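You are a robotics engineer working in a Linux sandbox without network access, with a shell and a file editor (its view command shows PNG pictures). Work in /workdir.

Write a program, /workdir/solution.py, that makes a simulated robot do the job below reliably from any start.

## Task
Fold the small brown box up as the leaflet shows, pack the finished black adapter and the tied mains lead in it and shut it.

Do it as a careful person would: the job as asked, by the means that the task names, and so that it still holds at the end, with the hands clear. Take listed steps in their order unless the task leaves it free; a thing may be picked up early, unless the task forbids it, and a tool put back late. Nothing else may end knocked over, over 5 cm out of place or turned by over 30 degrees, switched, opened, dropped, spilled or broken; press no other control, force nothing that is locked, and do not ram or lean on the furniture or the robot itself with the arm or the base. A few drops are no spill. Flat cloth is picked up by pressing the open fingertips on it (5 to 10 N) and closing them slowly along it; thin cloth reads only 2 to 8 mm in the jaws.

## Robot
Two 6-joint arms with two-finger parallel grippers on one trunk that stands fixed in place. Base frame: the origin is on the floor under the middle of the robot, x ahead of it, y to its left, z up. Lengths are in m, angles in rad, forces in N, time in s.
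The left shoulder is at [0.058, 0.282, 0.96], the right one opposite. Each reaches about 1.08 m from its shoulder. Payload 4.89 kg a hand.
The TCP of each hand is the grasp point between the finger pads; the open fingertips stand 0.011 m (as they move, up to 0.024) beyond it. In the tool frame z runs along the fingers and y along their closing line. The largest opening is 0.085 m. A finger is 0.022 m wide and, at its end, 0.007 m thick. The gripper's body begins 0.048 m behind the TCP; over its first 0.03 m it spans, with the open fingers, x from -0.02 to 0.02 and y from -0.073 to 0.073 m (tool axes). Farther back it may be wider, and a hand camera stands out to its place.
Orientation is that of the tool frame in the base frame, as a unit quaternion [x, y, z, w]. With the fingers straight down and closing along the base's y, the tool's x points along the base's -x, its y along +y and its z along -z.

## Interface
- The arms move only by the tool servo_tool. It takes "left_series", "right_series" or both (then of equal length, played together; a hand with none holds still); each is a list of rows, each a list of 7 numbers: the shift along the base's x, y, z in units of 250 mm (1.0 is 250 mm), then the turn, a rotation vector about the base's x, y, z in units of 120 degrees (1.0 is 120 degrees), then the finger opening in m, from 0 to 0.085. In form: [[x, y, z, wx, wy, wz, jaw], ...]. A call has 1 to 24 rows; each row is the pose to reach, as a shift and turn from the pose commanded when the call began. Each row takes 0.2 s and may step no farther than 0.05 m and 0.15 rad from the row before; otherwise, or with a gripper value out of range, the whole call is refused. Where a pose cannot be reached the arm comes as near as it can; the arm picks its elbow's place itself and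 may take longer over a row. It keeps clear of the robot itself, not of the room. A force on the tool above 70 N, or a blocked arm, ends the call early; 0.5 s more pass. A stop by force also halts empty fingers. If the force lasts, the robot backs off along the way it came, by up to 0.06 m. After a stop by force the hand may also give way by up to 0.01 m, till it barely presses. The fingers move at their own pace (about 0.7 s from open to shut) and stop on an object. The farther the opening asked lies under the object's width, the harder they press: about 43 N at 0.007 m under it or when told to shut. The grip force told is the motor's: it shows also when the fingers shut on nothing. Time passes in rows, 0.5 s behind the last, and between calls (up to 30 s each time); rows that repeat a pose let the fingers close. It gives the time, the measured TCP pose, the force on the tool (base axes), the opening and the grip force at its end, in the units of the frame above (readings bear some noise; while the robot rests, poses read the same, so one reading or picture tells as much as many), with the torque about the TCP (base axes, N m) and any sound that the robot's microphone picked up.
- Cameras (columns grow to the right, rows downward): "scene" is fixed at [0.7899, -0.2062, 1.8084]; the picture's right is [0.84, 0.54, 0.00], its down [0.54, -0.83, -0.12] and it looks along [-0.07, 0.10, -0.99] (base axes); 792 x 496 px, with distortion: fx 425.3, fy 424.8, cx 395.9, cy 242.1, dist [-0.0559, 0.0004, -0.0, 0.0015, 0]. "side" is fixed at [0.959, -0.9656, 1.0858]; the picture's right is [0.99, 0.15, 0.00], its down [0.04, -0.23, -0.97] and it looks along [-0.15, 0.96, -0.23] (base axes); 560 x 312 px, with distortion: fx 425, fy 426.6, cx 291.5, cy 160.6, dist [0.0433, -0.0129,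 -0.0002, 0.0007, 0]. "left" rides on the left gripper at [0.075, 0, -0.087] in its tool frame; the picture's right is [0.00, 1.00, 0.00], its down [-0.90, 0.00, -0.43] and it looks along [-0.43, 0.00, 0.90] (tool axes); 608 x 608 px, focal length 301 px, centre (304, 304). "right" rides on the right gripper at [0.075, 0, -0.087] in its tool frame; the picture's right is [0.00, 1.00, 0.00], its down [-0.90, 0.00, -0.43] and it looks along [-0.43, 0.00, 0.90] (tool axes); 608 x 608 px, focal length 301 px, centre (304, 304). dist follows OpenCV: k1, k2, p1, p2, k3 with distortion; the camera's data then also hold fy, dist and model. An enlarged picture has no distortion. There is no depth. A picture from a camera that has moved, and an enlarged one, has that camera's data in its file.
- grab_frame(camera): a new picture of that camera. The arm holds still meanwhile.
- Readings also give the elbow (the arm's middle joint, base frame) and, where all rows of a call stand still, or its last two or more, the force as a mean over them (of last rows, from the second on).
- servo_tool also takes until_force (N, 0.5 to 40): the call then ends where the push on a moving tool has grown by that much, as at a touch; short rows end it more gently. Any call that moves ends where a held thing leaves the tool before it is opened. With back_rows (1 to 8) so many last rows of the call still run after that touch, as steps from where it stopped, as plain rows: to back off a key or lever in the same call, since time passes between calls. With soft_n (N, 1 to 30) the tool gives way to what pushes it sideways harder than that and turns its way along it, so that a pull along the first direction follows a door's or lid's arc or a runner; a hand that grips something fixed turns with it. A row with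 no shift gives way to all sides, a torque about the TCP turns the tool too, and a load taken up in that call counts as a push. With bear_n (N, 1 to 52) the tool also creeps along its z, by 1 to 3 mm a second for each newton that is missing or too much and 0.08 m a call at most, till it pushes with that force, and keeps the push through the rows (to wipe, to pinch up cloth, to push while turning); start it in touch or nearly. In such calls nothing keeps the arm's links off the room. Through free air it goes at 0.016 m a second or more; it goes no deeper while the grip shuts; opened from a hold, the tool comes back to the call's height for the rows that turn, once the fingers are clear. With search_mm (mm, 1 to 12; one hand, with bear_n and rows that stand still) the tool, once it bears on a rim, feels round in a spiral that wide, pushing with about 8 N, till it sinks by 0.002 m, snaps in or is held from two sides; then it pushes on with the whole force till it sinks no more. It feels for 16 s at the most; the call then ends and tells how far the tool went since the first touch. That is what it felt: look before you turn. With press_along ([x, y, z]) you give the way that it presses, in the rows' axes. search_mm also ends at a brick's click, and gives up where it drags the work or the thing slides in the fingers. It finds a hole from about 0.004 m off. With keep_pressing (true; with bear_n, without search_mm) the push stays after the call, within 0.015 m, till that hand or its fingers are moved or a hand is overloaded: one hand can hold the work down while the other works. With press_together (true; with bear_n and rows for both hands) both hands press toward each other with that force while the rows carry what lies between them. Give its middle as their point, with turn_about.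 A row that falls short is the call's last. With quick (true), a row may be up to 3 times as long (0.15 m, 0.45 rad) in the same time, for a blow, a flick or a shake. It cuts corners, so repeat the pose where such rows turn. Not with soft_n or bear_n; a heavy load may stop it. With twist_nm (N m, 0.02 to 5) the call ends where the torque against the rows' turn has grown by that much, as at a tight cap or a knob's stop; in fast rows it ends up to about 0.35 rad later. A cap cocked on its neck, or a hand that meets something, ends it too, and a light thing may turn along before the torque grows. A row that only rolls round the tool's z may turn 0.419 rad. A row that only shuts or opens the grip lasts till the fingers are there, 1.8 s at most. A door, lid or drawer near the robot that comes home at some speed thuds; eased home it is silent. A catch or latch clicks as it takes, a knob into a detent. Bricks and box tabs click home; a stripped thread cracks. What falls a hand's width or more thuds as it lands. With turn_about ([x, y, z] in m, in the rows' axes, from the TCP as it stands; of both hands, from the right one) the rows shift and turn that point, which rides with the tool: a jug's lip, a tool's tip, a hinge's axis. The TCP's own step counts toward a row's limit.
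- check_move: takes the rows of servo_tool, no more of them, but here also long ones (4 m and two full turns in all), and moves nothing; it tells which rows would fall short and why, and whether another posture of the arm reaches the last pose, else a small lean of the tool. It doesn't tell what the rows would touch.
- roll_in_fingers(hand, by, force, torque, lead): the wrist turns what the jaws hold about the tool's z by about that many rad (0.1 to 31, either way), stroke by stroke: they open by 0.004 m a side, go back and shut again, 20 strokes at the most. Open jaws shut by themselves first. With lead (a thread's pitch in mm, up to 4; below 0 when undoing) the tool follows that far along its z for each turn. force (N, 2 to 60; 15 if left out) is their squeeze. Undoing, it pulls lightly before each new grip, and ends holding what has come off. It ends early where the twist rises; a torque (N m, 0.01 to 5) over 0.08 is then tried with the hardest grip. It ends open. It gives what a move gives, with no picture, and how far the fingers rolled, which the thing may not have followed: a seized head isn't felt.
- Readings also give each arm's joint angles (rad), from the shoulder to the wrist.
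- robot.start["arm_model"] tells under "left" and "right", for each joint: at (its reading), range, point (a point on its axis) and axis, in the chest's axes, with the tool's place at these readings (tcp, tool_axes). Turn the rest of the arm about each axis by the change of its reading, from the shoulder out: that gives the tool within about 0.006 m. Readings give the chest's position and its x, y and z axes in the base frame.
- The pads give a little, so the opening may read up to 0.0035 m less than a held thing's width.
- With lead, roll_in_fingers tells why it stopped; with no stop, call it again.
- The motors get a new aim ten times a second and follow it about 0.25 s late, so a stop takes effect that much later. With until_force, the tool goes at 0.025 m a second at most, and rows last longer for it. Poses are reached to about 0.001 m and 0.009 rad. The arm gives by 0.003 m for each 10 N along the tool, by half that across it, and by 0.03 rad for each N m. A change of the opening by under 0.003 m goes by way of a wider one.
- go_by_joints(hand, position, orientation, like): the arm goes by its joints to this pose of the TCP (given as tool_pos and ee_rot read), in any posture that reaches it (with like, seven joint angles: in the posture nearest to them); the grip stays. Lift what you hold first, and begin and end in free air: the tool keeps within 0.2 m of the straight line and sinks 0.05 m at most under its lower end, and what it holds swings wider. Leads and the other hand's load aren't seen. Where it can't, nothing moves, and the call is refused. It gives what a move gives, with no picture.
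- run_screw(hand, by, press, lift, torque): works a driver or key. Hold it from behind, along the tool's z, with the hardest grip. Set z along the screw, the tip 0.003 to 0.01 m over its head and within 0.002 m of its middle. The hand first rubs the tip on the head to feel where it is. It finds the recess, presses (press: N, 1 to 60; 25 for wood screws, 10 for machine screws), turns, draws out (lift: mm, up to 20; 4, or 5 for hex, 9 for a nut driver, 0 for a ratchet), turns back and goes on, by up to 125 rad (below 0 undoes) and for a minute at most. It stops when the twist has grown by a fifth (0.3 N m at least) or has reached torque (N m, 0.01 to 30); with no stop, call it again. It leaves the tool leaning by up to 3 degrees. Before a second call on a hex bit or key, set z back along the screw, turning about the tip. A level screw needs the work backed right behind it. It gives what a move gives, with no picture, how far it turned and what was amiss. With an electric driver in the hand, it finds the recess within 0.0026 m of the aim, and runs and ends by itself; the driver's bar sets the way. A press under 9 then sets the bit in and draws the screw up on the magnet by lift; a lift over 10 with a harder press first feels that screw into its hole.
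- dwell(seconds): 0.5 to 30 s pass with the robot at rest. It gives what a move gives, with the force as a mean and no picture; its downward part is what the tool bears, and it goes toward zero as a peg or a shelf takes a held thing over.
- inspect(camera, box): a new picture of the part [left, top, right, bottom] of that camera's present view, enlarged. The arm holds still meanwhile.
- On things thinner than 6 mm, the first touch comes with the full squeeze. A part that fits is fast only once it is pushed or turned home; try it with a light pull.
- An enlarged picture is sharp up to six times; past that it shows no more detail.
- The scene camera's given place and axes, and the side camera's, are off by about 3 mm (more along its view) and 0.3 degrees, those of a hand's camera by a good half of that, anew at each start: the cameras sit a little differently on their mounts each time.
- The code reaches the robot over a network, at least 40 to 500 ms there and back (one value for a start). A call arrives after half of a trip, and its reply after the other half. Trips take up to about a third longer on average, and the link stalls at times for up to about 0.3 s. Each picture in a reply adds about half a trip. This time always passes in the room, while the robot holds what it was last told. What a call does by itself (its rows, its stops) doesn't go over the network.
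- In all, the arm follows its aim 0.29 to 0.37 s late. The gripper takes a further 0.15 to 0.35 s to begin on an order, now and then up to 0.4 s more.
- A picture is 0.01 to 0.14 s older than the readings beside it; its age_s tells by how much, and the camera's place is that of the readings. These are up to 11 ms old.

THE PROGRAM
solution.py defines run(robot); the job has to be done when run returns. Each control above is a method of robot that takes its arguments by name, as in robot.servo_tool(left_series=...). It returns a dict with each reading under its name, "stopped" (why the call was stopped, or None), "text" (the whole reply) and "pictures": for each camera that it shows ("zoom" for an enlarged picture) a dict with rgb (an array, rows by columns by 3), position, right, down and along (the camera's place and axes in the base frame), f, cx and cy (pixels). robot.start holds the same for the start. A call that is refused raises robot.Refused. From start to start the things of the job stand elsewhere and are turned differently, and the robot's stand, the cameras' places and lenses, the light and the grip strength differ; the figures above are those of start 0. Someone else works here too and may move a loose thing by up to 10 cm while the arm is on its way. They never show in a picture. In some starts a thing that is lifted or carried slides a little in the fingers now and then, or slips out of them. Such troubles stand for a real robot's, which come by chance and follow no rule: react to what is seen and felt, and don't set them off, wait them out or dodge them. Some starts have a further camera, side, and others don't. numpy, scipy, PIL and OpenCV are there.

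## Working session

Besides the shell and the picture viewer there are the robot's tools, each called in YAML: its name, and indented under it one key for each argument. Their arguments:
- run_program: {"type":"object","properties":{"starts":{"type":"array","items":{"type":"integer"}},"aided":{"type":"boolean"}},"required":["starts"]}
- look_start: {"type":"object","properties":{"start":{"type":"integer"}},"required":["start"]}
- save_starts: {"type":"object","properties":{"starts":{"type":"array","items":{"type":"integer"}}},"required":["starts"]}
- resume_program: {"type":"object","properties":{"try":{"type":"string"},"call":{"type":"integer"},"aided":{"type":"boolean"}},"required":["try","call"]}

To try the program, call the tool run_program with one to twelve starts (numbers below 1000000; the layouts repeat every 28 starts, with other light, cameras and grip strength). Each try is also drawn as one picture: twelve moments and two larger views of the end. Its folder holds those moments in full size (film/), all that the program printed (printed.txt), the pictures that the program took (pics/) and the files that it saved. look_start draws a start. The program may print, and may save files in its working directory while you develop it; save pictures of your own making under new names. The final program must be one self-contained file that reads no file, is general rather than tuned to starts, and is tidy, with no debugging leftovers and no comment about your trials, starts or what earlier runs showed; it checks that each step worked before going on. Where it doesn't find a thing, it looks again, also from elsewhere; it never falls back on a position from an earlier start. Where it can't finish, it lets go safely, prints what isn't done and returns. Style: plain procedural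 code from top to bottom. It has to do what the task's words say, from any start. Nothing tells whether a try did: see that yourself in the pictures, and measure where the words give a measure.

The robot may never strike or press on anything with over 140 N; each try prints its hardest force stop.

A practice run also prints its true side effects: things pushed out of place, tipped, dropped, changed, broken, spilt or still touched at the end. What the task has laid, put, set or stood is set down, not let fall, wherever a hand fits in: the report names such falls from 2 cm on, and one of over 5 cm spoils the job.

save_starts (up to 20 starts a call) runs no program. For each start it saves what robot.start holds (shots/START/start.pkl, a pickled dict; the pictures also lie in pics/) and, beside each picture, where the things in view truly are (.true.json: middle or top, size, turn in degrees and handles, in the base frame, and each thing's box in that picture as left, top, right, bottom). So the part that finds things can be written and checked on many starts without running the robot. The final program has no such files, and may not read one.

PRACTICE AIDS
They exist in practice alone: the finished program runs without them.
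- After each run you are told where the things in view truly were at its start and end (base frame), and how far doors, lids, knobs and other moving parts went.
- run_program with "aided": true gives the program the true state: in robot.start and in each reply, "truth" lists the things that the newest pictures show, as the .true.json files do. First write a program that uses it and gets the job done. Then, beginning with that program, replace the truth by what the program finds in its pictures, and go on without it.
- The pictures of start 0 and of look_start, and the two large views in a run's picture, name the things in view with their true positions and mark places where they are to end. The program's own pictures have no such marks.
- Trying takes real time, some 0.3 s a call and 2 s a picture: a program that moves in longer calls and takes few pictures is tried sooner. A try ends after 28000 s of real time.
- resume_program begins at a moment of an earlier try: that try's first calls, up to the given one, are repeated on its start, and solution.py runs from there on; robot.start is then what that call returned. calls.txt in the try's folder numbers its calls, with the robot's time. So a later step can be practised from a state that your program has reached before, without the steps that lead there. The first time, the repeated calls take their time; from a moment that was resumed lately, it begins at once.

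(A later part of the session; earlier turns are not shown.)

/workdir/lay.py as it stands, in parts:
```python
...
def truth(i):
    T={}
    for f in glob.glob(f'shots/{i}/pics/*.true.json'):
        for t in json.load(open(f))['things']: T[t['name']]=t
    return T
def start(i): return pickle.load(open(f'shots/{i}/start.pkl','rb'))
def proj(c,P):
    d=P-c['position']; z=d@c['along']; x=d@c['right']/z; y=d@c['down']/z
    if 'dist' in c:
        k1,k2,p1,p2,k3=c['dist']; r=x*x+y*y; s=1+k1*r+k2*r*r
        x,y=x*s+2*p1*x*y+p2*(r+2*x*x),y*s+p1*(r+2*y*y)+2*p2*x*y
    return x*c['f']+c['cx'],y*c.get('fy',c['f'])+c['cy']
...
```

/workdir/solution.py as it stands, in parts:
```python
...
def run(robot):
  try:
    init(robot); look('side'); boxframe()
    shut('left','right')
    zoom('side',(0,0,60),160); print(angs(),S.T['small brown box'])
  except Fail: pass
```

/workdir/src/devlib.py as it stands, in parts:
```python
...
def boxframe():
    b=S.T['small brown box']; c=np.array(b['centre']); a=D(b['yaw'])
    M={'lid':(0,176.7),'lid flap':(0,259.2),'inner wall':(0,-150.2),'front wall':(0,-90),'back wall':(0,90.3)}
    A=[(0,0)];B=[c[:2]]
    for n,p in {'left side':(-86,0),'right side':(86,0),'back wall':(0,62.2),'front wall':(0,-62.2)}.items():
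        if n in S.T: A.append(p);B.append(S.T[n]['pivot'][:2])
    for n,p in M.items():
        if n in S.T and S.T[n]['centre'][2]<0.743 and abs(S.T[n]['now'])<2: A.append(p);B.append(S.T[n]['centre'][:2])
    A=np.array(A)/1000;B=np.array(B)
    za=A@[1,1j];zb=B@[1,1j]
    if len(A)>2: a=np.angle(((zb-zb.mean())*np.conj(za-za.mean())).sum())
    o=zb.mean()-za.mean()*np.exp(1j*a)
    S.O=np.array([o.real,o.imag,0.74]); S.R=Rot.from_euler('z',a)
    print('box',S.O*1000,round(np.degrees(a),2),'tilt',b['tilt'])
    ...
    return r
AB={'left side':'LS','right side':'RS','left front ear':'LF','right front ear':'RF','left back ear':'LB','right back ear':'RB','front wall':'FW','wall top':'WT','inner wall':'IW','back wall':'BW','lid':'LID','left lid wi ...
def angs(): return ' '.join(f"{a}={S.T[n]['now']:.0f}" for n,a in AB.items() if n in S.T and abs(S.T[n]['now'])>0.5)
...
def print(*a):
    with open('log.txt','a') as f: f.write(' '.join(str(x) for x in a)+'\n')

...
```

View /workdir/v/lay.png

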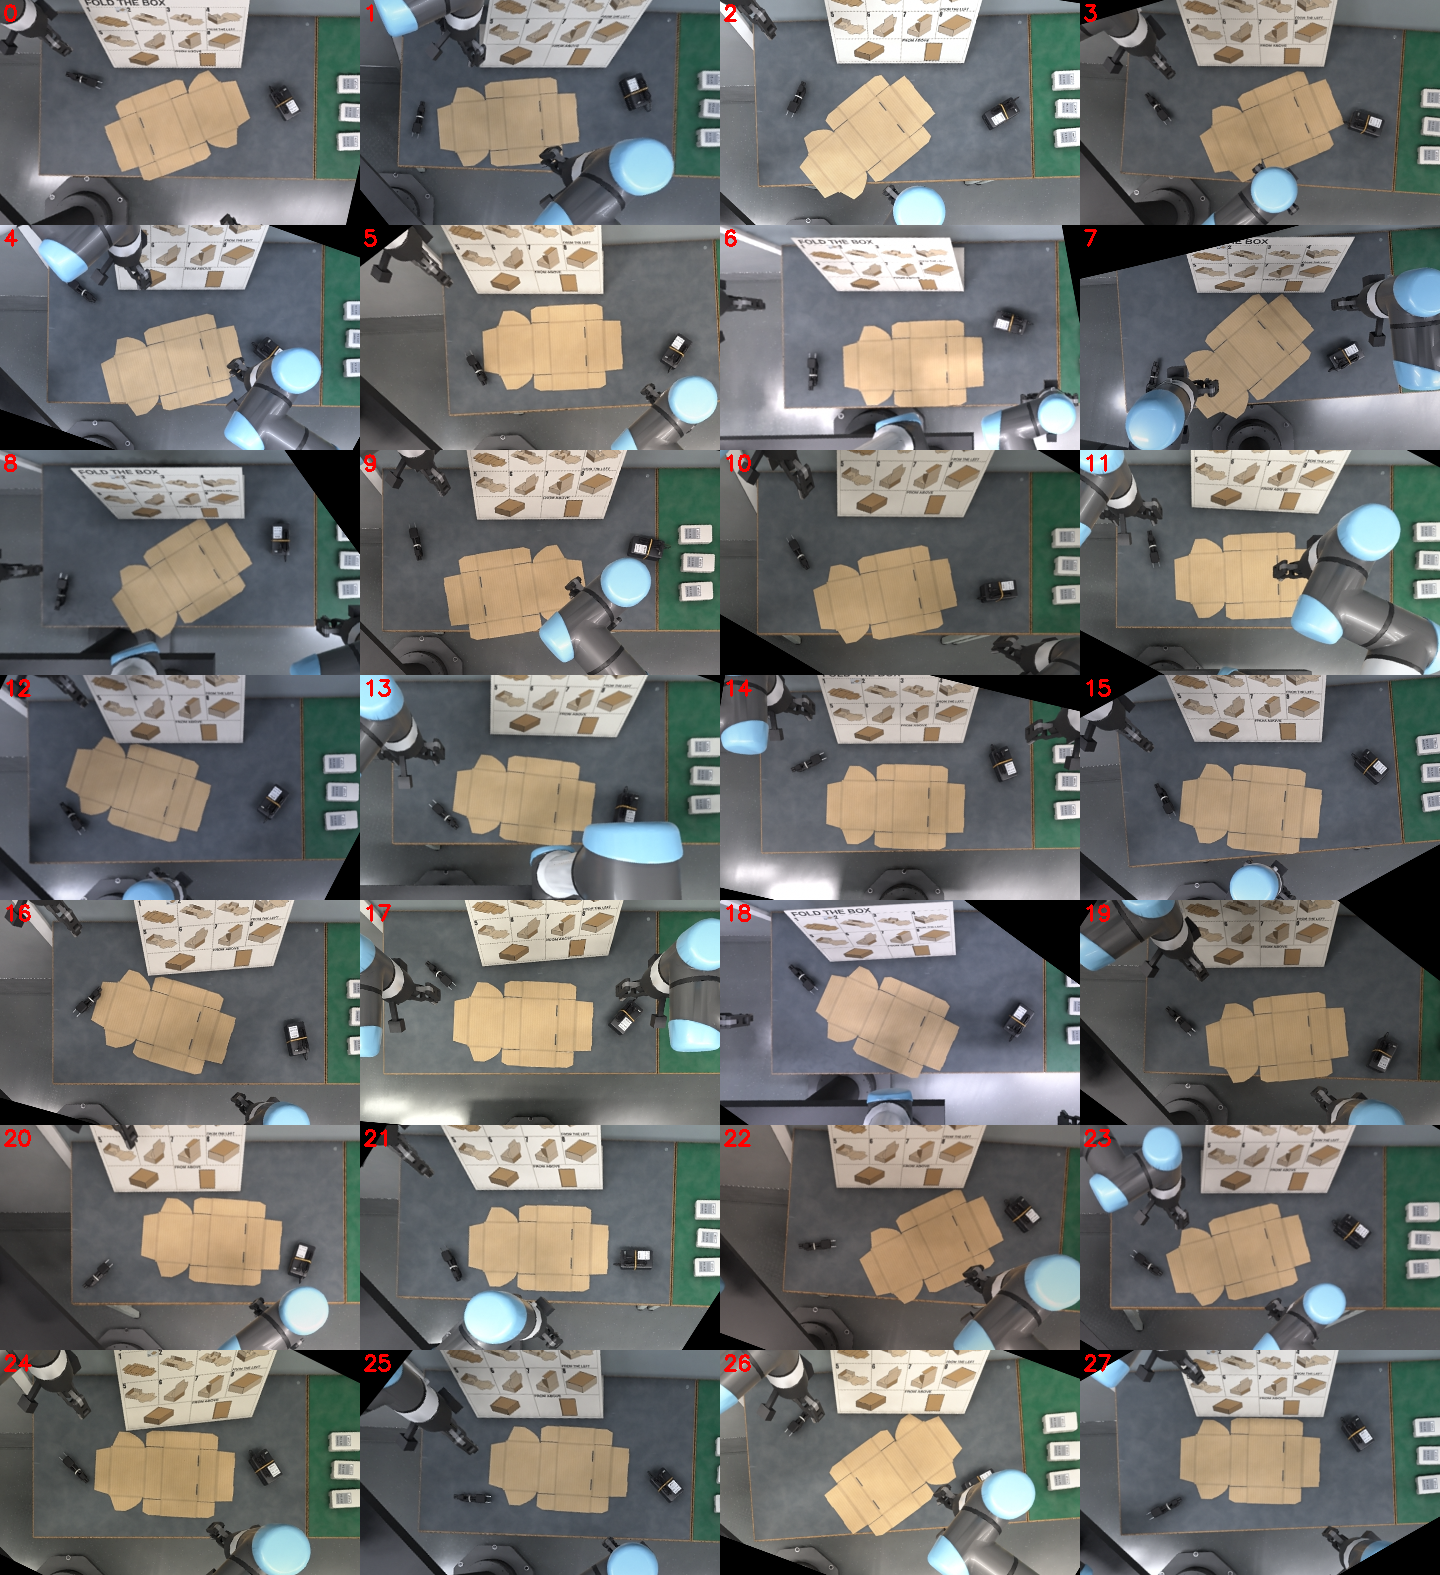

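```bash
cd /workdir; python3 - <<'E'
from lay import *
np.set_printoptions(precision=2,suppress=True,linewidth=200)
A=[]
for i in range(40):
    T=truth(i); c=start(i)['pictures']['scene']; b=T['small brown box']; a=np.radians(b['yaw']); im=c['rgb'].astype(float)
    def samp(xr,yr):
        X,Y=np.meshgrid(np.linspace(*xr,20),np.linspace(*yr,20)); P=np.dstack([b['centre'][0]+X*np.cos(a)-Y*np.sin(a),b['centre'][1]+X*np.sin(a)+Y*np.cos(a),0*X+.74]); u,v=proj(c,P); return im[v.astype(int).clip(0,im.shape[0]-1),u.astype(int).clip(0,im.shape[1]-1)].reshape(-1,3)
    bl=np.median(samp((-.08,.08),(-.1,.2)),0); be=np.median(np.r_[samp((-.1,.1),(.3,.34)),samp((-.1,.1),(-.23,-.19))],0)
    g=im.min(2); w=np.median(im[g>np.percentile(g,98)],0)
    ch=lambda p:(p[0]-p[2])/(p[0]+p[2])
    A.append([*bl,ch(bl),*be,ch(be),*w,ch(w),*im.shape[:2]])
A=np.array(A); print(A.min(0));print(np.median(A,0));print(A.max(0))
ims=[cv2.resize(cv2.imread(f'shots/{i}/pics/000_{n}.png'),(640,380)) for i in (6,13,18) for n in('scene','side')]
cv2.imwrite('v/m.png',np.vstack([np.hstack(ims[k:k+2]) for k in(0,2,4)]))
for i in range(28): s=start(i); print(i,np.array(s['left_tool_pos']),np.array(s['right_tool_pos']),s['left_ee_rot'][0],s['right_ee_rot'][0],end=' | ')
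E
```

```text
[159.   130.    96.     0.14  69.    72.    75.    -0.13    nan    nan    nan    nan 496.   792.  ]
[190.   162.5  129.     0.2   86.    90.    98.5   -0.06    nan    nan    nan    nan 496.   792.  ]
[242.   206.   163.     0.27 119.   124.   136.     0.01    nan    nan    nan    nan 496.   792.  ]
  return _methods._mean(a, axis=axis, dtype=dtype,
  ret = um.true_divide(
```

View /workdir/v/m.png

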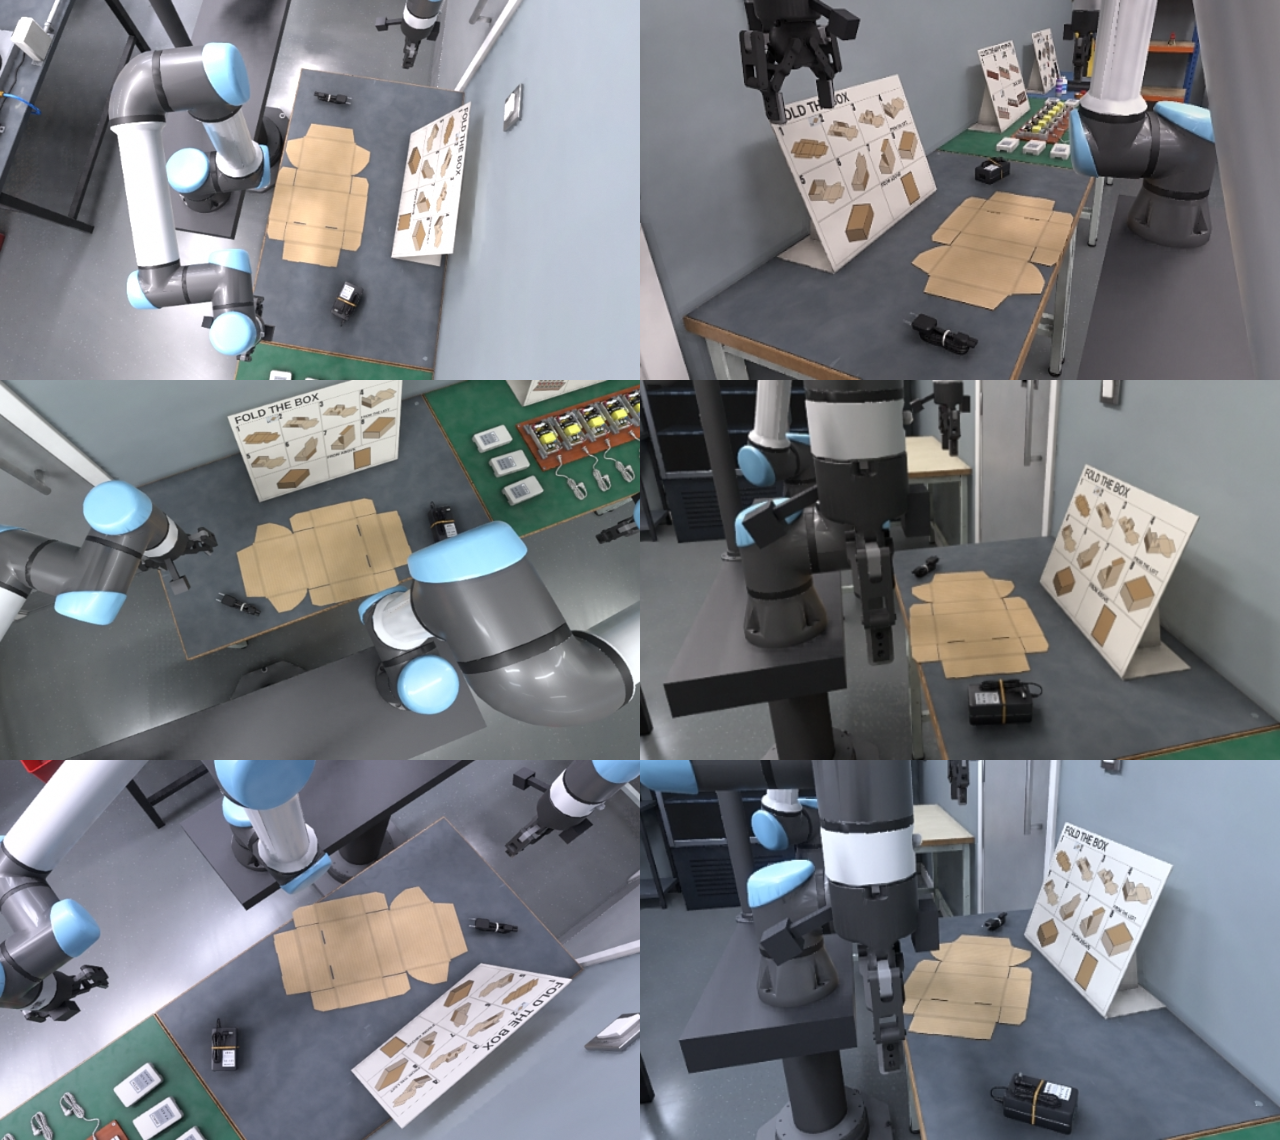

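```bash
mkdir -p /workdir/parts && cd /workdir/parts && cat > 10_geometry.py <<'E'
"""Fold the mailer box, pack the adapter and the mains lead in it, and shut it.

Lengths are in mm and angles in degrees, except where the robot is called.
Frames are 4 x 4 matrices; a hand's pose is a pair (frame of the TCP, jaw opening).
Box frame:   origin under the middle of the box's floor, y toward the lid, z up.
Bench frame: origin on the bench's front edge, x toward the leaflet, y to the left, z up.
"""
from types import SimpleNamespace

import cv2
import numpy as np
from scipy import ndimage
from scipy.optimize import least_squares
from scipy.spatial.distance import cdist
from scipy.spatial.transform import Rotation

HANDS = ("left", "right")
OTHER = {"left": "right", "right": "left"}

job = SimpleNamespace()  # all that is known about the robot and the work; run() fills it


class Unfinished(Exception):
    """A step could not be done."""


# ---------------------------------------------------------------- frames

def shift(x=0.0, y=0.0, z=0.0):
    frame = np.eye(4)
    frame[:3, 3] = x, y, z
    return frame


def turn(axis, angle):
    i, j = {"x": (1, 2), "y": (2, 0), "z": (0, 1)}[axis]
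    frame = np.eye(4)
    frame[i, i], frame[j, i] = polar(1.0, angle)
    frame[j, j], frame[i, j] = frame[i, i], -frame[j, i]
    return frame


def turn_by_vector(vector):
    frame = np.eye(4)
    frame[:3, :3] = Rotation.from_rotvec(vector, degrees=True).as_matrix()
    return frame


def turn_between(first, second):
    """Rotation vector that takes the axes of the first frame to those of the second."""
    return Rotation.from_matrix(second[:3, :3] @ first[:3, :3].T).as_rotvec(degrees=True)


def polar(radius, angle):
    return radius * np.cos(np.radians(angle)), radius * np.sin(np.radians(angle))


def heading(vector):
    return np.degrees(np.arctan2(vector[1], vector[0]))


def wrap(angle, period=360.0):
    return (angle + period / 2) % period - period / 2


def placed(x, y, yaw, z=0.0):
    return shift(x, y, z) @ turn("z", yaw)


def carry(frame, points):
    return np.asarray(points, float) @ frame[:3, :3].T + frame[:3, 3]


def within(outer, frame):
    """x, y and yaw of a frame as seen from another."""
    relative = np.linalg.inv(outer) @ frame
    return relative[0, 3], relative[1, 3], heading(relative[:, 0])


def lifted(points, z):
    points = np.asarray(points, float)
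    return np.concatenate([points, np.full(points.shape[:-1] + (1,), z)], axis=-1)


def rectangle(x0, x1, y0, y1):
    return np.array([(x0, y0), (x1, y0), (x1, y1), (x0, y1)], float)


# ---------------------------------------------------------------- the box's cutting pattern

CARD = 1.5
BLANK_MIDDLE = 52.0
WALL_HEIGHT = 57.5


def cutting_pattern():
    """For each panel: the panel it hangs on, its hinge frame (x points outward), its outline."""
    panels = {
        "floor": (None, np.eye(4), rectangle(-86, 86, -62.2, 62.2)),
        "front wall": ("floor", placed(0, -62.2, -90), rectangle(-86, 86, -117.9, -62.2)),
        "wall top": ("front wall", placed(0, -117.9, -90), rectangle(-85, 85, -122.8, -117.9)),
        "inner wall": ("wall top", placed(0, -122.8, -90),
                       np.array([(-81, -179), (81, -179), (84, -122.8), (-84, -122.8)])),
        "back wall": ("floor", placed(0, 62.2, 90), rectangle(-86, 86, 62.2, 118.2)),
        "lid": ("back wall", placed(0, 118.2, 90), rectangle(-83, 83, 118.2, 235.4)),
        "flap": ("lid", placed(0, 235.4, 90),
                 np.array([(-78.5, 235.4), (78.5, 235.4), (66.5, 284.5), (-66.5, 284.5)])),
    }
    ear = np.array([(88, 60), (141, 60), (141, 100), (131, 120), (88, 120)])
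    wing = np.array([(83, 123.5), (92, 125), (102, 131.5), (112, 144), (131.5, 177),
                     (131.5, 212), (83, 230.5)])
    for side, x in (("left", -1), ("right", 1)):
        outward = 90 - 90 * x
        panels[f"{side} side"] = ("floor", placed(86 * x, 0, outward),
                                  rectangle(86 * x, 142 * x, -60, 60))
        panels[f"{side} wing"] = ("lid", placed(82.5 * x, 0, outward), wing * (x, 1))
        for end, y in (("front", -1), ("back", 1)):
            panels[f"{side} {end} ear"] = (f"{side} side", placed(86 * x, 60 * y, 90 * y),
                                           ear * (x, y))
    return panels


PANELS = cutting_pattern()


def panel_frames(angles):
    """The frames that take each panel from the flat blank to its folded place."""
    frames = {None: np.eye(4)}
    for name, (parent, hinge, _) in PANELS.items():
        axis = hinge @ shift(z=CARD / 2)
        frames[name] = frames[parent] @ axis @ turn("y", -angles.get(name, 0)) @ np.linalg.inv(axis)
    return frames


def panel_outlines(box, angles):
    frames = panel_frames(angles)
    return [carry(box @ frames[name], lifted(PANELS[name][2], CARD / 2)) for name in PANELS]


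E
cat > 20_arm.py <<'E'
# ---------------------------------------------------------------- hands and arms

UPPER_ARM, FOREARM, WRIST_ASIDE, WRIST_AHEAD, WRIST_TO_TCP = 425.0, 392.0, 134.0, 100.0, 242.0
HALF_FINGER = 11.0
LEAFLET_LEAN, LEAFLET_HEIGHT, LEAFLET_TO_WALL = 20.0, 290.0, 135.0


def tip_length(jaw):
    """How far the fingertips stand beyond the TCP; they swing forward as the jaws close."""
    return 11 + 0.93 * (np.sqrt(57.15 ** 2 - (jaw / 2 - 4.9) ** 2) - 43)


def hand_pose(frame, point, camera, lean=0.0, toward=0.0, jaw=0.0, corner=(0.0, 0.0)):
    """The pose that puts the fingertips, or a corner of them (tool x, y), on a point of a frame.

    The hand points down with its camera at the heading `camera`, and its wrist leans over by
    `lean` to the heading `toward`."""
    tilt = turn("z", toward) @ turn("y", lean) @ turn("z", camera - toward) @ turn("x", 180)
    return frame @ shift(*point) @ tilt @ shift(-corner[0], -corner[1], -tip_length(jaw)), jaw


def tip_of(pose):
    return carry(pose[0], (0, 0, tip_length(pose[1])))


def raised(pose, height):
    return shift(z=height) @ pose[0], pose[1]


def with_jaw(pose, jaw):
    return pose[0], jaw


def beads(start, end, radius, count):
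    """A limb as a row of spheres (x, y, z, radius)."""
    return lifted(np.linspace(start, end, count), radius)


def gap_between(first, second):
    return (cdist(first[:, :3], second[:, :3]) - first[:, 3:] - second[:, 3]).min()


def arm_shape(hand, pose):
    """The arm at a pose as spheres, and how much room its own build leaves it there."""
    across, closing, along, tcp = pose[0][:3].T
    shoulder, side, up = job.shoulder[hand], (1 if hand == "right" else -1), np.array([0, 0, 1.0])
    wrist = tcp - WRIST_TO_TCP * along
    distance = max(np.hypot(*(wrist - shoulder)[:2]), WRIST_ASIDE)
    pan = heading(wrist - shoulder) - side * np.degrees(np.arcsin(WRIST_ASIDE / distance))
    ahead, inward = lifted([polar(1, pan), polar(side, pan + 90)], 0)
    pivot = (along @ ahead) * up - along[2] * ahead
    pivot /= np.linalg.norm(pivot)
    forearm_end = wrist - WRIST_AHEAD * pivot - WRIST_ASIDE * inward
    span = np.array([ahead, up]) @ (forearm_end - shoulder)
    length = np.linalg.norm(span)
    cosine = (UPPER_ARM ** 2 + length ** 2 - FOREARM ** 2) / (2 * UPPER_ARM * length)
    out, high = polar(UPPER_ARM, heading(span) + np.degrees(np.arccos(np.clip(cosine, -1, 1))))
    elbow = shoulder + out * ahead + high * up
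    near = np.vstack([beads(shoulder - 160 * up, shoulder + 20 * up, 65, 4),
                      beads(shoulder + 40 * inward, shoulder + 158 * inward, 60, 4),
                      beads(shoulder + 138 * inward, elbow + 138 * inward, 50, 10)])
    middle = np.vstack([beads(elbow + 27 * inward, elbow + 147 * inward, 58, 4),
                        beads(elbow + 7 * inward, forearm_end + 7 * inward, 42, 10)])
    knuckle, finger = (40 + pose[1] / 8) * closing, pose[1] / 2 * closing
    far = np.vstack([beads(forearm_end - 13 * inward, forearm_end + 134 * inward, 42, 5),
                     beads(wrist - 70 * pivot, wrist + 10 * pivot, 42, 3),
                     beads(wrist - 20 * along, wrist + 155 * along, 42, 6),
                     beads(tcp - 110 * along + 45 * across, tcp - 92 * along + 78 * across, 22, 2),
                     beads(tcp - 65 * along + knuckle, tcp + finger, 20, 3),
                     beads(tcp - 65 * along - knuckle, tcp - finger, 20, 3)])
    roll = np.degrees(np.arccos(np.clip(-across @ pivot, -1, 1)))
    room = min(UPPER_ARM + FOREARM - 8 - length, length - 130, 3 * (172 - roll), gap_between(near, far))
    return np.vstack([near, middle, far]), room


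def room_at_back(spheres):
    """How far an arm stays from the leaflet and from the wall behind it."""
    x, y, z = carry(np.linalg.inv(job.leaflet), spheres[:, :3]).T
    cosine, sine = polar(1, LEAFLET_LEAN)
    off = [np.maximum(z * sine - x * cosine, 0), np.maximum(abs(y) - job.leaflet_width / 2, 0),
           np.maximum(z - LEAFLET_HEIGHT, 0)]
    return (np.minimum(np.linalg.norm(off, axis=0), LEAFLET_TO_WALL - x) - spheres[:, 3]).min()


def room_for(hand, poses, other_pose=None):
    """The least room that an arm has over some poses; below zero it can't take them."""
    rooms = []
    other = arm_shape(OTHER[hand], other_pose)[0] if other_pose else None
    for pose in poses:
        spheres, room = arm_shape(hand, pose)
        rooms += [room, room_at_back(spheres) + 10]
        if other_pose:
            rooms.append(gap_between(spheres, other))
    return min(rooms)


E
cat > 40_vision.py <<'E'
# ---------------------------------------------------------------- pictures

USUAL_BENCH_HEIGHT = 740.0  # only where the search begins; the height is then measured
ROWS_ABOVE_FINGERS = 325


def make_view(camera, picture):
    """A picture with its camera's frame, its brown parts, and the parts that no arm hides."""
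    frame = np.eye(4)
    frame[:3] = np.array([picture["right"], picture["down"], picture["along"],
                          np.multiply(picture["position"], 1000)]).T
    rgb = picture["rgb"].astype(np.float32)
    red, green, blue = np.moveaxis(cv2.GaussianBlur(rgb, (0, 0), 0.7), 2, 0)
    view = SimpleNamespace(
        camera=camera, frame=frame, rgb=rgb, warmth=red - blue, tint=(red - blue) / (red + blue + 20),
        focal=np.array([picture["f"], picture.get("fy", picture["f"])]),
        centre=np.array([picture["cx"], picture["cy"]]) - 0.5,
        distortion=picture.get("dist", np.zeros(5)), free=np.ones(rgb.shape[:2], np.uint8))
    view.brown = ((view.tint > 0.085) & (red > green)).astype(np.uint8)
    for hand in HANDS:
        if hand == camera:
            view.free[ROWS_ABOVE_FINGERS:] = 0
            continue
        for sphere in arm_shape(hand, measured_pose(hand))[0]:
            shell = sphere[:3] + (sphere[3] + 6) * BALL
            if carry(np.linalg.inv(frame), shell)[:, 2].min() > 20:
                paint(view.free, cv2.convexHull(project(view, shell).astype(np.float32))[:, 0], 0)
    return view


BALL = np.array([(*polar(np.cos(rise), angle), np.sin(rise))
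                 for rise in (-1.2, -0.6, 0, 0.6, 1.2) for angle in range(0, 360, 30)])


def look(camera):
    return make_view(camera, job.robot.grab_frame(camera=camera)["pictures"][camera])


def project(view, points):
    local = carry(np.linalg.inv(view.frame @ job.mount_error[view.camera]), points)
    x, y = np.moveaxis(local[..., :2] / np.maximum(local[..., 2:], 1), -1, 0)
    k1, k2, p1, p2, _ = view.distortion
    square = np.minimum(x * x + y * y, 2)
    gain = 1 + k1 * square + k2 * square ** 2
    bent = np.stack([x * gain + 2 * p1 * x * y + p2 * (square + 2 * x * x),
                     y * gain + 2 * p2 * x * y + p1 * (square + 2 * y * y)], axis=-1)
    return bent * view.focal + view.centre


def paint(image, polygon, value):
    cv2.fillPoly(image, [np.round(polygon.clip(-9999, 9999) * 16).astype(np.int32)], value, shift=4)


def sample(image, pixels):
    return cv2.remap(image.astype(np.float32), pixels.astype(np.float32), None, cv2.INTER_LINEAR)


def grid(x0, x1, y0, y1, cell):
    """Points of a frame's plane; rows run along y, columns along x."""
    return lifted(np.dstack(np.meshgrid(np.arange(x0, x1, cell), np.arange(y0, y1, cell))), 0)


def from_above(views, images, points):
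    """The mean of what the views show at some points, and whether any of them shows each."""
    total = weight = 0
    for view, image in zip(views, images):
        pixels = project(view, points)
        shown = sample(view.free, pixels) > 0.99
        total, weight = total + sample(image, pixels) * shown, weight + shown
    return (total / np.maximum(weight, 1)).astype(np.float32), weight > 0


# ---------------------------------------------------------------- finding the box

def search_blank(views, height):
    """The flat blank's frame, roughly, and the share of it that is seen."""
    cell = 5.0
    points = grid(-200, 1500, -1300, 1300, cell) + (0, 0, height)
    brown, shown = from_above(views, [view.brown for view in views], points)
    size = int(600 / cell) + 1
    best = (-np.inf, None)
    for yaw in range(0, 360, 4):
        blank = turn("z", yaw) @ shift(y=-BLANK_MIDDLE)
        shape = np.zeros((size, size), np.float32)
        for outline in panel_outlines(blank, {}):
            paint(shape, outline[:, :2] / cell * 0.985 + size // 2, 1)
        ring = cv2.dilate(shape, np.ones((9, 9))) - shape
        score = (cv2.filter2D((2 * brown - 1) * shown, -1, shape)
                 - cv2.filter2D(brown, -1, ring)) / shape.sum()
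        if score.max() > best[0]:
            best = score.max(), shift(*points.reshape(-1, 3)[score.argmax()]) @ blank
    return best[1], best[0]


def silhouette(view, box, angles):
    mask = np.zeros(view.free.shape, np.uint8)
    for outline in panel_outlines(box, angles):
        paint(mask, project(view, outline), 1)
    return mask


def match_edges(view, box, angles, reach):
    """Pair points on the box's expected outline with the card's edges in a picture.

    Gives the points (box frame), the outline's normals, the pixels found, and how many were sought."""
    frames, points, tangents, thickness = panel_frames(angles), [], [], []
    for name, outline in zip(PANELS, panel_outlines(np.eye(4), angles)):
        for start, end in zip(outline, np.roll(outline, -1, axis=0)):
            length = np.linalg.norm(end - start)
            for distance in np.arange(3, length - 2, 4):
                points.append(start + (end - start) * distance / length)
                tangents.append((end - start) / length)
                thickness.append(frames[name][:3, 2] * CARD / 2)
    points, thickness = np.array(points), np.array(thickness)
    pixels = project(view, carry(box, points))
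    normals = (project(view, carry(box, points + tangents)) - pixels)[:, ::-1] * (1, -1)
    normals /= np.linalg.norm(normals, axis=1, keepdims=True) + 1e-9
    probes = pixels[:, None] + normals[:, None] * np.array([-5, -2.5, 2.5, 5])[:, None]
    outward = sample(silhouette(view, box, angles), probes) @ (0.5, 0.5, -0.5, -0.5)
    keep = (abs(outward) > 0.95) & (sample(view.free, probes).min(axis=1) > 0.99)
    normals *= np.sign(outward)[:, None]
    outer_face = np.sign(((project(view, carry(box, points + thickness)) - pixels) * normals).sum(axis=1))
    points += thickness * outer_face[:, None]
    pixels = project(view, carry(box, points))
    steps = np.arange(-reach - 2, reach + 2.01, 0.25)
    rays = pixels[:, None] + normals[:, None] * steps[:, None]
    fall = -ndimage.gaussian_filter1d(sample(view.warmth, rays), 3, order=1, mode="nearest") * 4
    fall *= sample(view.brown, rays + 3 * normals[:, None]) < 0.5
    offsets = steps[fall.argmax(axis=1)]
    found = keep & (fall.max(axis=1) > 4) & (abs(offsets) <= reach)
    return points[found], normals[found], (pixels + normals * offsets[:, None])[found], keep.sum()


def fit_box(views, box, angles, reaches=(10, 5, 2.5), free_height=False, calibrate=False):
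    """Refine the box's frame on its outline, with the cameras' mounts too if asked.

    Gives the frame and the share of the outline that agrees with it."""
    cameras = sorted({view.camera for view in views}) if calibrate else []

    def moved(values):
        for camera, error in zip(cameras, values[4:].reshape(-1, 6)):
            scale = 1 if camera in HANDS else 2
            job.mount_error[camera] = shift(*error[:3] * 1.7 * scale) @ turn_by_vector(error[3:] * 0.17 * scale)
        return box @ placed(*values[:3], values[3] * free_height)

    def misses(values):
        frame = moved(values)
        return np.concatenate([((project(view, carry(frame, points)) - pixels) * normals).sum(axis=1)
                               for view, (points, normals, pixels, _) in zip(views, matches)])

    def costs(values):
        miss = misses(values)
        return np.r_[miss / (1 + (4 * miss / reach) ** 2) ** 0.4, values[:4] / 100, values[4:]]

    values = np.zeros(4 + 6 * len(cameras))
    for reach in reaches:
        matches = [match_edges(view, moved(values), angles, reach) for view in views]
        values = least_squares(costs, values, method="lm", diff_step=None, max_nfev=400).x
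    sought = sum(match[3] for match in matches)
    return moved(values), (abs(misses(values)) < 1.5).sum() / max(sought, 60)


# ---------------------------------------------------------------- finding the bench and the leaflet

def strongest_line(points, weights, headings, lowest, highest):
    """The line (heading of its normal, distance along it) that gathers the most weight."""
    best = (-1, 0, 0)
    for angle in headings:
        sums, edges = np.histogram(points @ polar(1, angle), np.arange(lowest, highest, 2.0), weights=weights)
        sums = ndimage.gaussian_filter1d(sums, 1.2)
        best = max(best, (sums.max(), angle, edges[sums.argmax()] + 1))
    return best[1:]


def find_bench(views):
    """Find the leaflet's foot and the bench's thin brown rim around the blank."""
    cell = 2.5
    middle = shift(*carry(job.box, (0, BLANK_MIDDLE, 0)))
    plane = grid(-750, 750, -750, 750, cell)
    points, flat = carry(middle, plane), plane[..., :2]
    light, shown = from_above(views, [view.rgb.min(axis=2) for view in views], points)
    tint, _ = from_above(views, [view.tint for view in views], points)
    blank = np.zeros(shown.shape, np.uint8)
    for outline in panel_outlines(np.linalg.inv(middle) @ job.box, {}):
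        paint(blank, (outline[:, :2] + 750) / cell, 1)
    card_light = np.median(light[(blank > 0) & shown])
    blank = cv2.dilate(blank, np.ones((5, 5))) > 0

    paper = (light > 1.15 * card_light) & ~blank
    print_marks = cv2.morphologyEx(light, cv2.MORPH_BLACKHAT, np.ones((21, 21))) > 0.3 * card_light
    labels, count = ndimage.label(cv2.morphologyEx(paper.astype(np.uint8), cv2.MORPH_CLOSE, np.ones((5, 5))))
    drawings = cv2.blur((print_marks & (tint > 0.085) & ~blank).astype(np.float32), (15, 15))
    votes = ndimage.sum(drawings ** 2 * (np.linalg.norm(flat, axis=2) < 450), labels, range(1, count + 1))
    if count == 0 or votes.max() < 5:
        return False
    leaflet = labels == votes.argmax() + 1
    hull = cv2.convexHull(flat[leaflet].astype(np.float32))[:, 0]
    toward = max(np.arange(0, 360, 0.5), key=lambda angle: foot_length(hull, angle))
    corners = carry(turn("z", -toward), lifted(hull, 0))
    foot = corners[corners[:, 0] < corners[:, 0].min() + 25]
    job.leaflet = middle @ turn("z", toward) @ shift(foot[:, 0].min(), (foot[:, 1].min() + foot[:, 1].max()) / 2)
    job.leaflet_width = np.ptp(foot[:, 1])

    rim = cv2.morphologyEx(tint, cv2.MORPH_TOPHAT, np.ones((7, 7)))
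    on_rim = (rim > 0.03) & ~blank & ndimage.binary_erosion(shown, iterations=3)
    spots, weights = flat[on_rim], np.minimum(rim[on_rim], 0.1)
    depth = foot[:, 0].min()
    yaw, front = strongest_line(spots, weights, toward + np.arange(-12, 12, 0.25), depth - 520, depth - 290)
    job.bench = middle @ turn("z", yaw) @ shift(front)
    inside = abs(spots @ polar(1, yaw) - front - 200) < 180
    job.bench_ends = [strongest_line(spots[inside], weights[inside], [yaw + 90], *span)[1]
                      for span in ((-720, -260), (260, 720))]
    return True


def foot_length(hull, angle):
    """How long the side of a hull is that faces the origin from a heading."""
    x, y, _ = carry(turn("z", -angle), lifted(hull, 0)).T
    near = x < x.min() + 8
    return np.ptp(y[near]) - 10 * x[near].std() if x.min() > 0 else 0


E
cat > 30_motion.py <<'E'
def measured_pose(hand):
    frame = shift(*np.multiply(job.reading[f"{hand}_tool_pos"], 1000))
    frame[:3, :3] = Rotation.from_quat(job.reading[f"{hand}_ee_rot"]).as_matrix()
    return frame, float(np.clip(job.reading[f"{hand}_gripper_width"] * 1000, 0, 85))


E
cd ..; cat > off.py <<'E'
import glob,time,sys,pickle
from lay import truth,start
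exec(compile(''.join(open(f).read() for f in sorted(glob.glob('parts/[1-8]*.py'))),'sol','exec'))
np.set_printoptions(precision=1,suppress=True,linewidth=200)
def setup(i):
    s=start(i); job.reading=s; job.mount_error={c:np.eye(4) for c in('left','right','scene')}
    job.shoulder={h:(np.array(s['arm_model'][h]['point'][0])+s['chest position'])*1000 for h in HANDS}
    return s
E
cat > t1.py <<'E'
from off import *
ims=[];out={}
for i in range(40):
    s=setup(i); t=time.time(); b=truth(i)['small brown box']
    vs=[make_view(c,s['pictures'][c]) for c in('scene','left','right')]
    box,sc=search_blank(vs,740); box,q=fit_box(vs,box,{},free_height=True,calibrate=True); job.box=box
    ok=find_bench(vs[:1])
    print(i,'%.2f %.2f'%(sc,q),box[:3,3]-np.array(b['centre'])*1000+[0,0,1],'%.1f'%wrap(heading(box[:,0])-b['yaw']),'bench %.1f %d'%(heading(job.bench[:,0]),job.bench[:3,3]@job.bench[:3,0]),np.array(job.bench_ends),np.ptp(job.bench_ends),np.array(within(job.bench,job.leaflet)),round(job.leaflet_width),ok,'%.0fs'%(time.time()-t))
    out[i]=dict(job.__dict__)
pickle.dump(out,open('v/bench.pkl','wb'))
E
python3 t1.py
```

```text
0 0.93 0.95 [-0.7 -0.2 -0.4] 0.2 bench 45.0 302 [-457.  459.] 916.0 [362.9   8.7   1. ] 428 True 2s
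1 0.89 1.00 [-0.7  0.7 -2. ] -0.3 bench 44.8 203 [-555.  363.] 918.0 [ 346.6 -115.2    1.8] 430 True 1s
2 0.93 0.97 [ 2.4 -1.5 -0.7] 0.4 bench 44.8 352 [-553.  363.] 916.0 [ 393.4 -121.6   -1.7] 423 True 1s
3 0.95 0.98 [ 0.8 -0.5  0.5] 0.4 bench 45.0 201 [-425.  493.] 918.0 [388.3  50.5   3.5] 428 True 2s
4 0.93 0.94 [ 0.1  1.1 -0.9] 0.1 bench 45.0 301 [-497.  421.] 918.0 [384.4 -79.7   1. ] 322 True 2s
5 0.95 1.00 [0.8 0.3 0.6] -0.2 bench 45.0 302 [-561.  359.] 920.0 [391.1  35.7  -3. ] 425 True 2s
6 0.95 0.95 [-0.  -0.2  2.7] 0.1 bench -0.0 251 [-485.  435.] 920.0 [385.8  42.6  -1. ] 425 True 2s
7 0.91 0.99 [ 0.8  0.5 -0.5] -0.5 bench 0.2 401 [-337.  411.] 748.0 [369.3 -63.   -3.7] 426 True 2s
8 0.93 1.00 [0.  1.7 0.6] -0.2 bench 0.0 251 [-447.  467.] 914.0 [365.    8.8   0. ] 438 True 1s
9 0.91 0.97 [-1.8  1.8  1.5] -0.1 bench 45.0 202 [-471.  445.] 916.0 [370.5 -83.2   1. ] 424 True 2s
10 0.94 0.93 [-0.2 -1.6 -0.6] 0.4 bench 45.0 347 [-487.  427.] 914.0 [394.5 -53.9  -0.5] 426 True 1s
11 0.94 0.99 [ 1.2 -0.5  0.6] -0.4 bench -0.0 303 [-487.  427.] 914.0 [389.5 -38.3  -2.5] 427 True 1s
12 0.93 1.00 [ 1.8  1.4 -2. ] 0.2 bench 44.8 304 [-549.  367.] 916.0 [ 396.4 -135.3   -0.2] 431 True 1s
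13 0.94 0.93 [ 1.7  2.6 -1.3] 0.2 bench 0.2 300 [-475.  441.] 916.0 [ 361.2 -102.    -2.2] 423 True 1s
14 0.94 0.94 [-1.9  2.4 -2.6] 0.1 bench -0.2 349 [-457.  455.] 912.0 [362.8 -17.5  -0.8] 433 True 1s
15 0.90 0.95 [ 0.7 -0.   2.5] -0.1 bench 45.0 301 [-495.  421.] 916.0 [378.3 -40.5  -5. ] 427 True 1s
16 0.94 0.96 [ 1.5 -0.1 -1.8] 0.3 bench 45.2 299 [-545.  371.] 916.0 [ 379.3 -160.     4.2] 422 True 1s
17 0.93 1.00 [ 1.2  1.  -0.1] -0.4 bench 0.0 452 [-447.  465.] 912.0 [375.5 -74.4   4.5] 424 True 1s
18 0.95 1.00 [-0.1  1.7  0.5] -0.2 bench 0.2 249 [-525.  387.] 912.0 [385.6 -11.5   2.3] 440 True 1s
19 0.94 0.93 [-1.4 -0.4  1.8] -0.5 bench 45.0 250 [-471.  441.] 912.0 [361.7  40.4   2. ] 382 True 1s
20 0.94 1.00 [-0.3  1.6 -1.7] -0.3 bench 69.5 44 [-505.  503.] 1008.0 [ 269.5 -452.5   -3. ] 627 True 1s
21 0.93 1.00 [ 1.4  0.3 -3.2] 0.5 bench 45.2 250 [-445.  471.] 916.0 [370.9   6.    2.2] 424 True 1s
22 0.90 0.97 [ 2.2 -0.7 -0.1] 0.2 bench 85.8 -447 [-593.  469.] 1062.0 [ 561.4 -417.4    5.7] 430 True 1s
23 0.94 0.99 [-0.6 -2.  -1.6] 0.2 bench 45.0 295 [-487.  427.] 914.0 [387.8 -88.4   0.5] 424 True 1s
24 0.94 1.00 [ 0.6 -0.  -0.3] 0.1 bench 45.0 302 [-473.  441.] 914.0 [378.6 -83.5   6. ] 428 True 1s
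25 0.95 1.00 [ 1.   1.7 -0.5] -0.4 bench 45.0 254 [-453.  465.] 918.0 [393.2  71.3   1.5] 423 True 1s
26 0.91 0.93 [ 0.5 -0.4 -1.5] 0.4 bench 45.2 248 [-431.  481.] 912.0 [388.4 -39.3  -4.7] 425 True 2s
27 0.94 1.00 [ 3.1 -1.  -1. ] 0.2 bench 44.8 355 [-475.  441.] 916.0 [375.7 -35.3  -2.2] 427 True 1s
28 0.91 0.93 [-0.5 -1.7 -0. ] -0.1 bench 45.0 299 [-457.  459.] 916.0 [365.    1.7   0.5] 424 True 2s
29 0.91 1.00 [ 0.1 -0.2  0.4] -0.2 bench 45.0 198 [-551.  363.] 914.0 [ 348.8 -105.8    2. ] 427 True 2s
30 0.93 0.97 [-0.3  1.2  3. ] 0.5 bench 45.2 347 [-551.  363.] 914.0 [ 395.4 -120.1   -1.8] 427 True 2s
31 0.94 0.98 [ 0.3  0.3 -0.6] 0.5 bench 45.0 201 [-425.  493.] 918.0 [388.1  48.9   4. ] 434 True 2s
32 0.96 0.93 [ 0.7  1.  -1. ] -0.1 bench 44.8 304 [-497.  419.] 916.0 [381.5 -19.6   1.3] 430 True 2s
33 0.96 1.00 [-1.1 -0.8  1.1] -0.2 bench 45.2 294 [-559.  359.] 918.0 [395.4  30.4  -3.8] 428 True 2s
34 0.94 0.93 [-6.1  1.1  0.5] -0.1 bench -0.2 248 [-479.  435.] 914.0 [385.5  37.4  -0.8] 423 True 2s
35 0.92 0.99 [-0.2  1.2 -0.4] -0.3 bench 0.2 399 [-505.  413.] 918.0 [373.  -68.7  -3.7] 419 True 2s
36 0.93 0.99 [-1.   1.1 -0.1] -0.2 bench 0.0 250 [-447.  467.] 914.0 [363.    3.7   0.5] 427 True 2s
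37 0.91 0.98 [-1.3 -0.8 -0.7] -0.1 bench 45.2 197 [-471.  445.] 916.0 [372.7 -80.6  -0.3] 424 True 3s
38 0.94 0.95 [-0.4  1.4  0.9] 0.5 bench 45.2 346 [-489.  427.] 916.0 [396.3 -54.9  -0.8] 423 True 2s
39 0.94 1.00 [1.  0.  0.7] -0.5 bench -0.0 303 [-487.  427.] 914.0 [389.5 -31.3  -3.5] 430 True 2s
```

```bash
cd /workdir; python3 - <<'E'
s=open('parts/40_vision.py').read()
s=s[:s.index('def strongest_line')]+'''def strongest_line(points, weights, headings, lowest, highest):
    """The line that gathers the most weight: its length, its normal's heading, its distance."""
    lines = []
    for angle in headings:
        sums, edges = np.histogram(points @ polar(1, angle), np.arange(lowest, highest, 2.0), weights=weights)
        sums = ndimage.gaussian_filter1d(sums, 1.2)
        lines.append((sums.max(), angle, edges[sums.argmax()] + 1))
    return max(lines)


def find_bench(views):
    """Find the bench by its thin brown rim, and the foot of the leaflet on it."""
    middle = shift(*carry(job.box, (0, BLANK_MIDDLE, 0)))
    plane = grid(-750, 750, -750, 750, 2.5)
    light, shown = from_above(views, [view.rgb.min(axis=2) for view in views], carry(middle, plane))
    tint, _ = from_above(views, [view.tint for view in views], carry(middle, plane))
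    blank = np.zeros(shown.shape, np.uint8)
    for outline in panel_outlines(np.linalg.inv(middle) @ job.box, {}):
        paint(blank, (outline[:, :2] + 750) / 2.5, 1)
    usable = ndimage.binary_erosion(shown & (blank == 0), iterations=3)

    rim = np.minimum(cv2.morphologyEx(tint, cv2.MORPH_TOPHAT, np.ones((7, 7))) * 10, 1) * usable
    spots, weights = plane[rim > 0.3][:, :2], rim[rim > 0.3]
    length, yaw, front = strongest_line(spots, weights, np.arange(-75, 75, 0.25), -270, -20)
    job.bench = middle @ turn("z", yaw) @ shift(front)
    inside = abs(spots @ polar(1, yaw) - front - 250) < 230
    ends = [strongest_line(spots[inside], weights[inside], [yaw + 90], *span)
            for span in ((-720, -260), (260, 720))]
    clearer_end = max(ends)[2]
    job.bench = job.bench @ shift(y=clearer_end - np.sign(clearer_end) * BENCH_LENGTH / 2)

    rise = np.dstack(np.gradient(cv2.GaussianBlur(light, (0, 0), 1))[::-1]) @ polar(1, yaw) * usable
    spots = carry(np.linalg.inv(job.bench) @ middle, plane[rise > 10])[:, :2]
    width, yaw, depth = strongest_line(spots, rise[rise > 10] / 20, np.arange(-15, 15, 0.5), 300, 440)
    along = spots[abs(spots @ polar(1, yaw) - depth) < 3] @ polar(1, yaw + 90)
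    centres = np.arange(-250, 250, 5)
    counts = (abs(along - centres[:, None]) < LEAFLET_WIDTH / 2).sum(axis=1)
    job.leaflet = job.bench @ turn("z", yaw) @ shift(depth, centres[counts >= counts.max() - 2].mean())
    return min(length / 2, max(ends)[0], width) > 25


'''
s=s.replace("ROWS_ABOVE_FINGERS = 325","BENCH_LENGTH = 916.0\nROWS_ABOVE_FINGERS = 325")
open('parts/40_vision.py','w').write(s)
s=open('parts/20_arm.py').read()
s=s.replace("LEAFLET_LEAN, LEAFLET_HEIGHT, LEAFLET_TO_WALL = 20.0, 290.0, 135.0","LEAFLET_LEAN, LEAFLET_WIDTH, LEAFLET_HEIGHT, WALL_DISTANCE = 20.0, 425.0, 290.0, 520.0").replace("job.leaflet_width","LEAFLET_WIDTH")
s=s.replace("    return (np.minimum(np.linalg.norm(off, axis=0), LEAFLET_TO_WALL - x) - spheres[:, 3]).min()","    to_wall = WALL_DISTANCE - carry(np.linalg.inv(job.bench), spheres[:, :3])[:, 0]\n    return (np.minimum(np.linalg.norm(off, axis=0), to_wall) - spheres[:, 3]).min()")
open('parts/20_arm.py','w').write(s)
s=open('t1.py').read()
s=s.replace("np.array(job.bench_ends),np.ptp(job.bench_ends),np.array(within(job.bench,job.leaflet)),round(job.leaflet_width)","round(job.bench[:3,3]@job.bench[:3,1]),np.array(within(job.bench,job.leaflet)),[carry(np.linalg.inv(F),np.array(truth(i)[n]['centre'])*1000)[:2] for n,F in(('leaflet',job.leaflet),('line lamp switch rocker',job.bench)) if n in truth(i)]").replace("'%.2f %.2f'%(sc,q),box[:3,3]-np.array(b['centre'])*1000+[0,0,1],'%.1f'%wrap(heading(box[:,0])-b['yaw']),","").replace(",'%.0fs'%(time.time()-t)","")
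open('t1.py','w').write(s)
E
python3 t1.py | sed 's/array//g'
```

```text
0 bench 45.2 299 -580 [363.    3.8   1. ] [([72.2, -6. ]), ([533. , 176.2])] True
1 bench 45.0 201 -577 [345.8 -17.9   2. ] [([69.1,  2.8]), ([532.9, 177.5])] True
2 bench 44.8 354 -481 [392.5 -25.3  -1.5] [([531.8, 184.7])] True
3 bench 45.0 202 -535 [386.7  16.1   3.5] [([71.7,  1.3])] True
4 bench 45.2 300 -433 [382.9  13.3   0.5] [([69.3,  1.1])] True
5 bench 45.2 299 -534 [391.9 133.8  -3.5] [([69.1, -2.2]), ([533.8, 180.1])] True
6 bench 0.2 251 -384 [384.9  67.4  -1.5] [([71.5, -4.7]), ([532.8, 180.5])] True
7 bench 0.0 404 -28 [366.6 -18.1  -4. ] [([71.4,  1.4])] True
8 bench 0.0 254 -427 [357. -10.   0.] [([530.4, 177.1])] True
9 bench 45.0 198 -528 [375.6 -71.7   0.5] [([69.6, -0. ])] True
10 bench 45.2 346 -482 [392.8 -23.4  -0.5] [([72.8,  1.6]), ([537.2, 178. ])] True
11 bench -0.2 303 -380 [391.3  -2.1  -2.5] [] True
12 bench 45.0 304 -431 [394.5 -55.9  -0.5] [([69.8,  6.4]), ([530.2, 181.1])] True
13 bench 0.0 303 -377 [359.  -81.9  -1.5] [([531.1, 176.8])] True
14 bench -0.2 349 26 [362.9 -15.7  -0.5] [([73.5, -3.7])] True
15 bench 45.2 298 -485 [378.4  -3.8  -5.5] [([70. , -0.3]), ([534.4, 181.9])] True
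16 bench 45.0 301 -584 [380.3 -67.1   5. ] [([533. , 183.7])] True
17 bench 0.0 452 23 [377.8 -84.9   5. ] [] True
18 bench 0.0 252 -428 [384.9  50.2   3. ] [([532.8, 177.8])] True
19 bench 44.8 254 -476 [358.9  55.7   2.5] [([72.7, 22.6]), ([531.9, 179.5])] True
20 bench 45.0 249 -476 [376.1 100.8   0.5] [([69.8, -3.5])] True
21 bench 45.2 250 -484 [371.3  -7.8   1.5] [([68.6, -2.1])] True
22 bench 44.8 253 -481 [370.9  91.9   4.5] [([68.4,  2.4]), ([532.6, 184.2])] True
23 bench 45.2 293 -533 [387.5 -56.6   0.5] [([72.6,  3.3]), ([539.6, 179.6])] True
24 bench 45.0 302 -528 [379.4 -70.    6.5] [([532.3, 178.5])] True
25 bench 45.0 250 -483 [395.  102.5  -0. ] [([ 70.5, -37.7]), ([534.1, 182.9])] True
26 bench 45.2 248 -484 [389.2 -63.2  -4.5] [([70.5,  4.3])] True
27 bench 45.0 353 -381 [376.4 -21.4  -2.5] [([68.8,  1.8]), ([531.5, 181. ])] True
28 bench 45.2 294 -583 [369.2  -2.8   1.5] [([71.3,  3.4]), ([538.1, 179.4])] True
29 bench 45.0 201 -578 [345.7 -12.9   2. ] [([69.3, -0.9]), ([533.1, 178.8])] True
30 bench 45.0 348 -476 [396.3 -30.4  -1.5] [([70. , -1.2]), ([536.3, 175.2])] True
31 bench 45.0 202 -534 [386.7  16.1   3.5] [([71.5,  0.4]), ([532.4, 184.2])] True
32 bench 44.8 304 -428 [380.8  14.1   1. ] [([71. ,  0.8])] True
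33 bench 45.0 295 -533 [396.  136.1  -3.5] [([70.9, -1.7]), ([539.5, 183.1])] True
34 bench -0.2 248 -375 [384.1  58.3  -1. ] [([77.7,  1.4]), ([537.2, 178.7])] True
35 bench 0.0 401 -30 [370.  -27.6  -3.5] [] True
36 bench -0.2 253 -426 [361.1  -9.3   0.5] [([73.3, -2.4])] True
37 bench 44.8 201 -529 [373.6 -64.2   0.5] [([71.4, -3.9]), ([534.5, 181.8])] True
38 bench 45.2 345 -482 [396.8 -23.5  -0.5] [([68.9,  1.4]), ([537.3, 177.8])] True
39 bench -0.2 303 -377 [391.3  -2.1  -2.5] [([532.5, 180.6])] True
```

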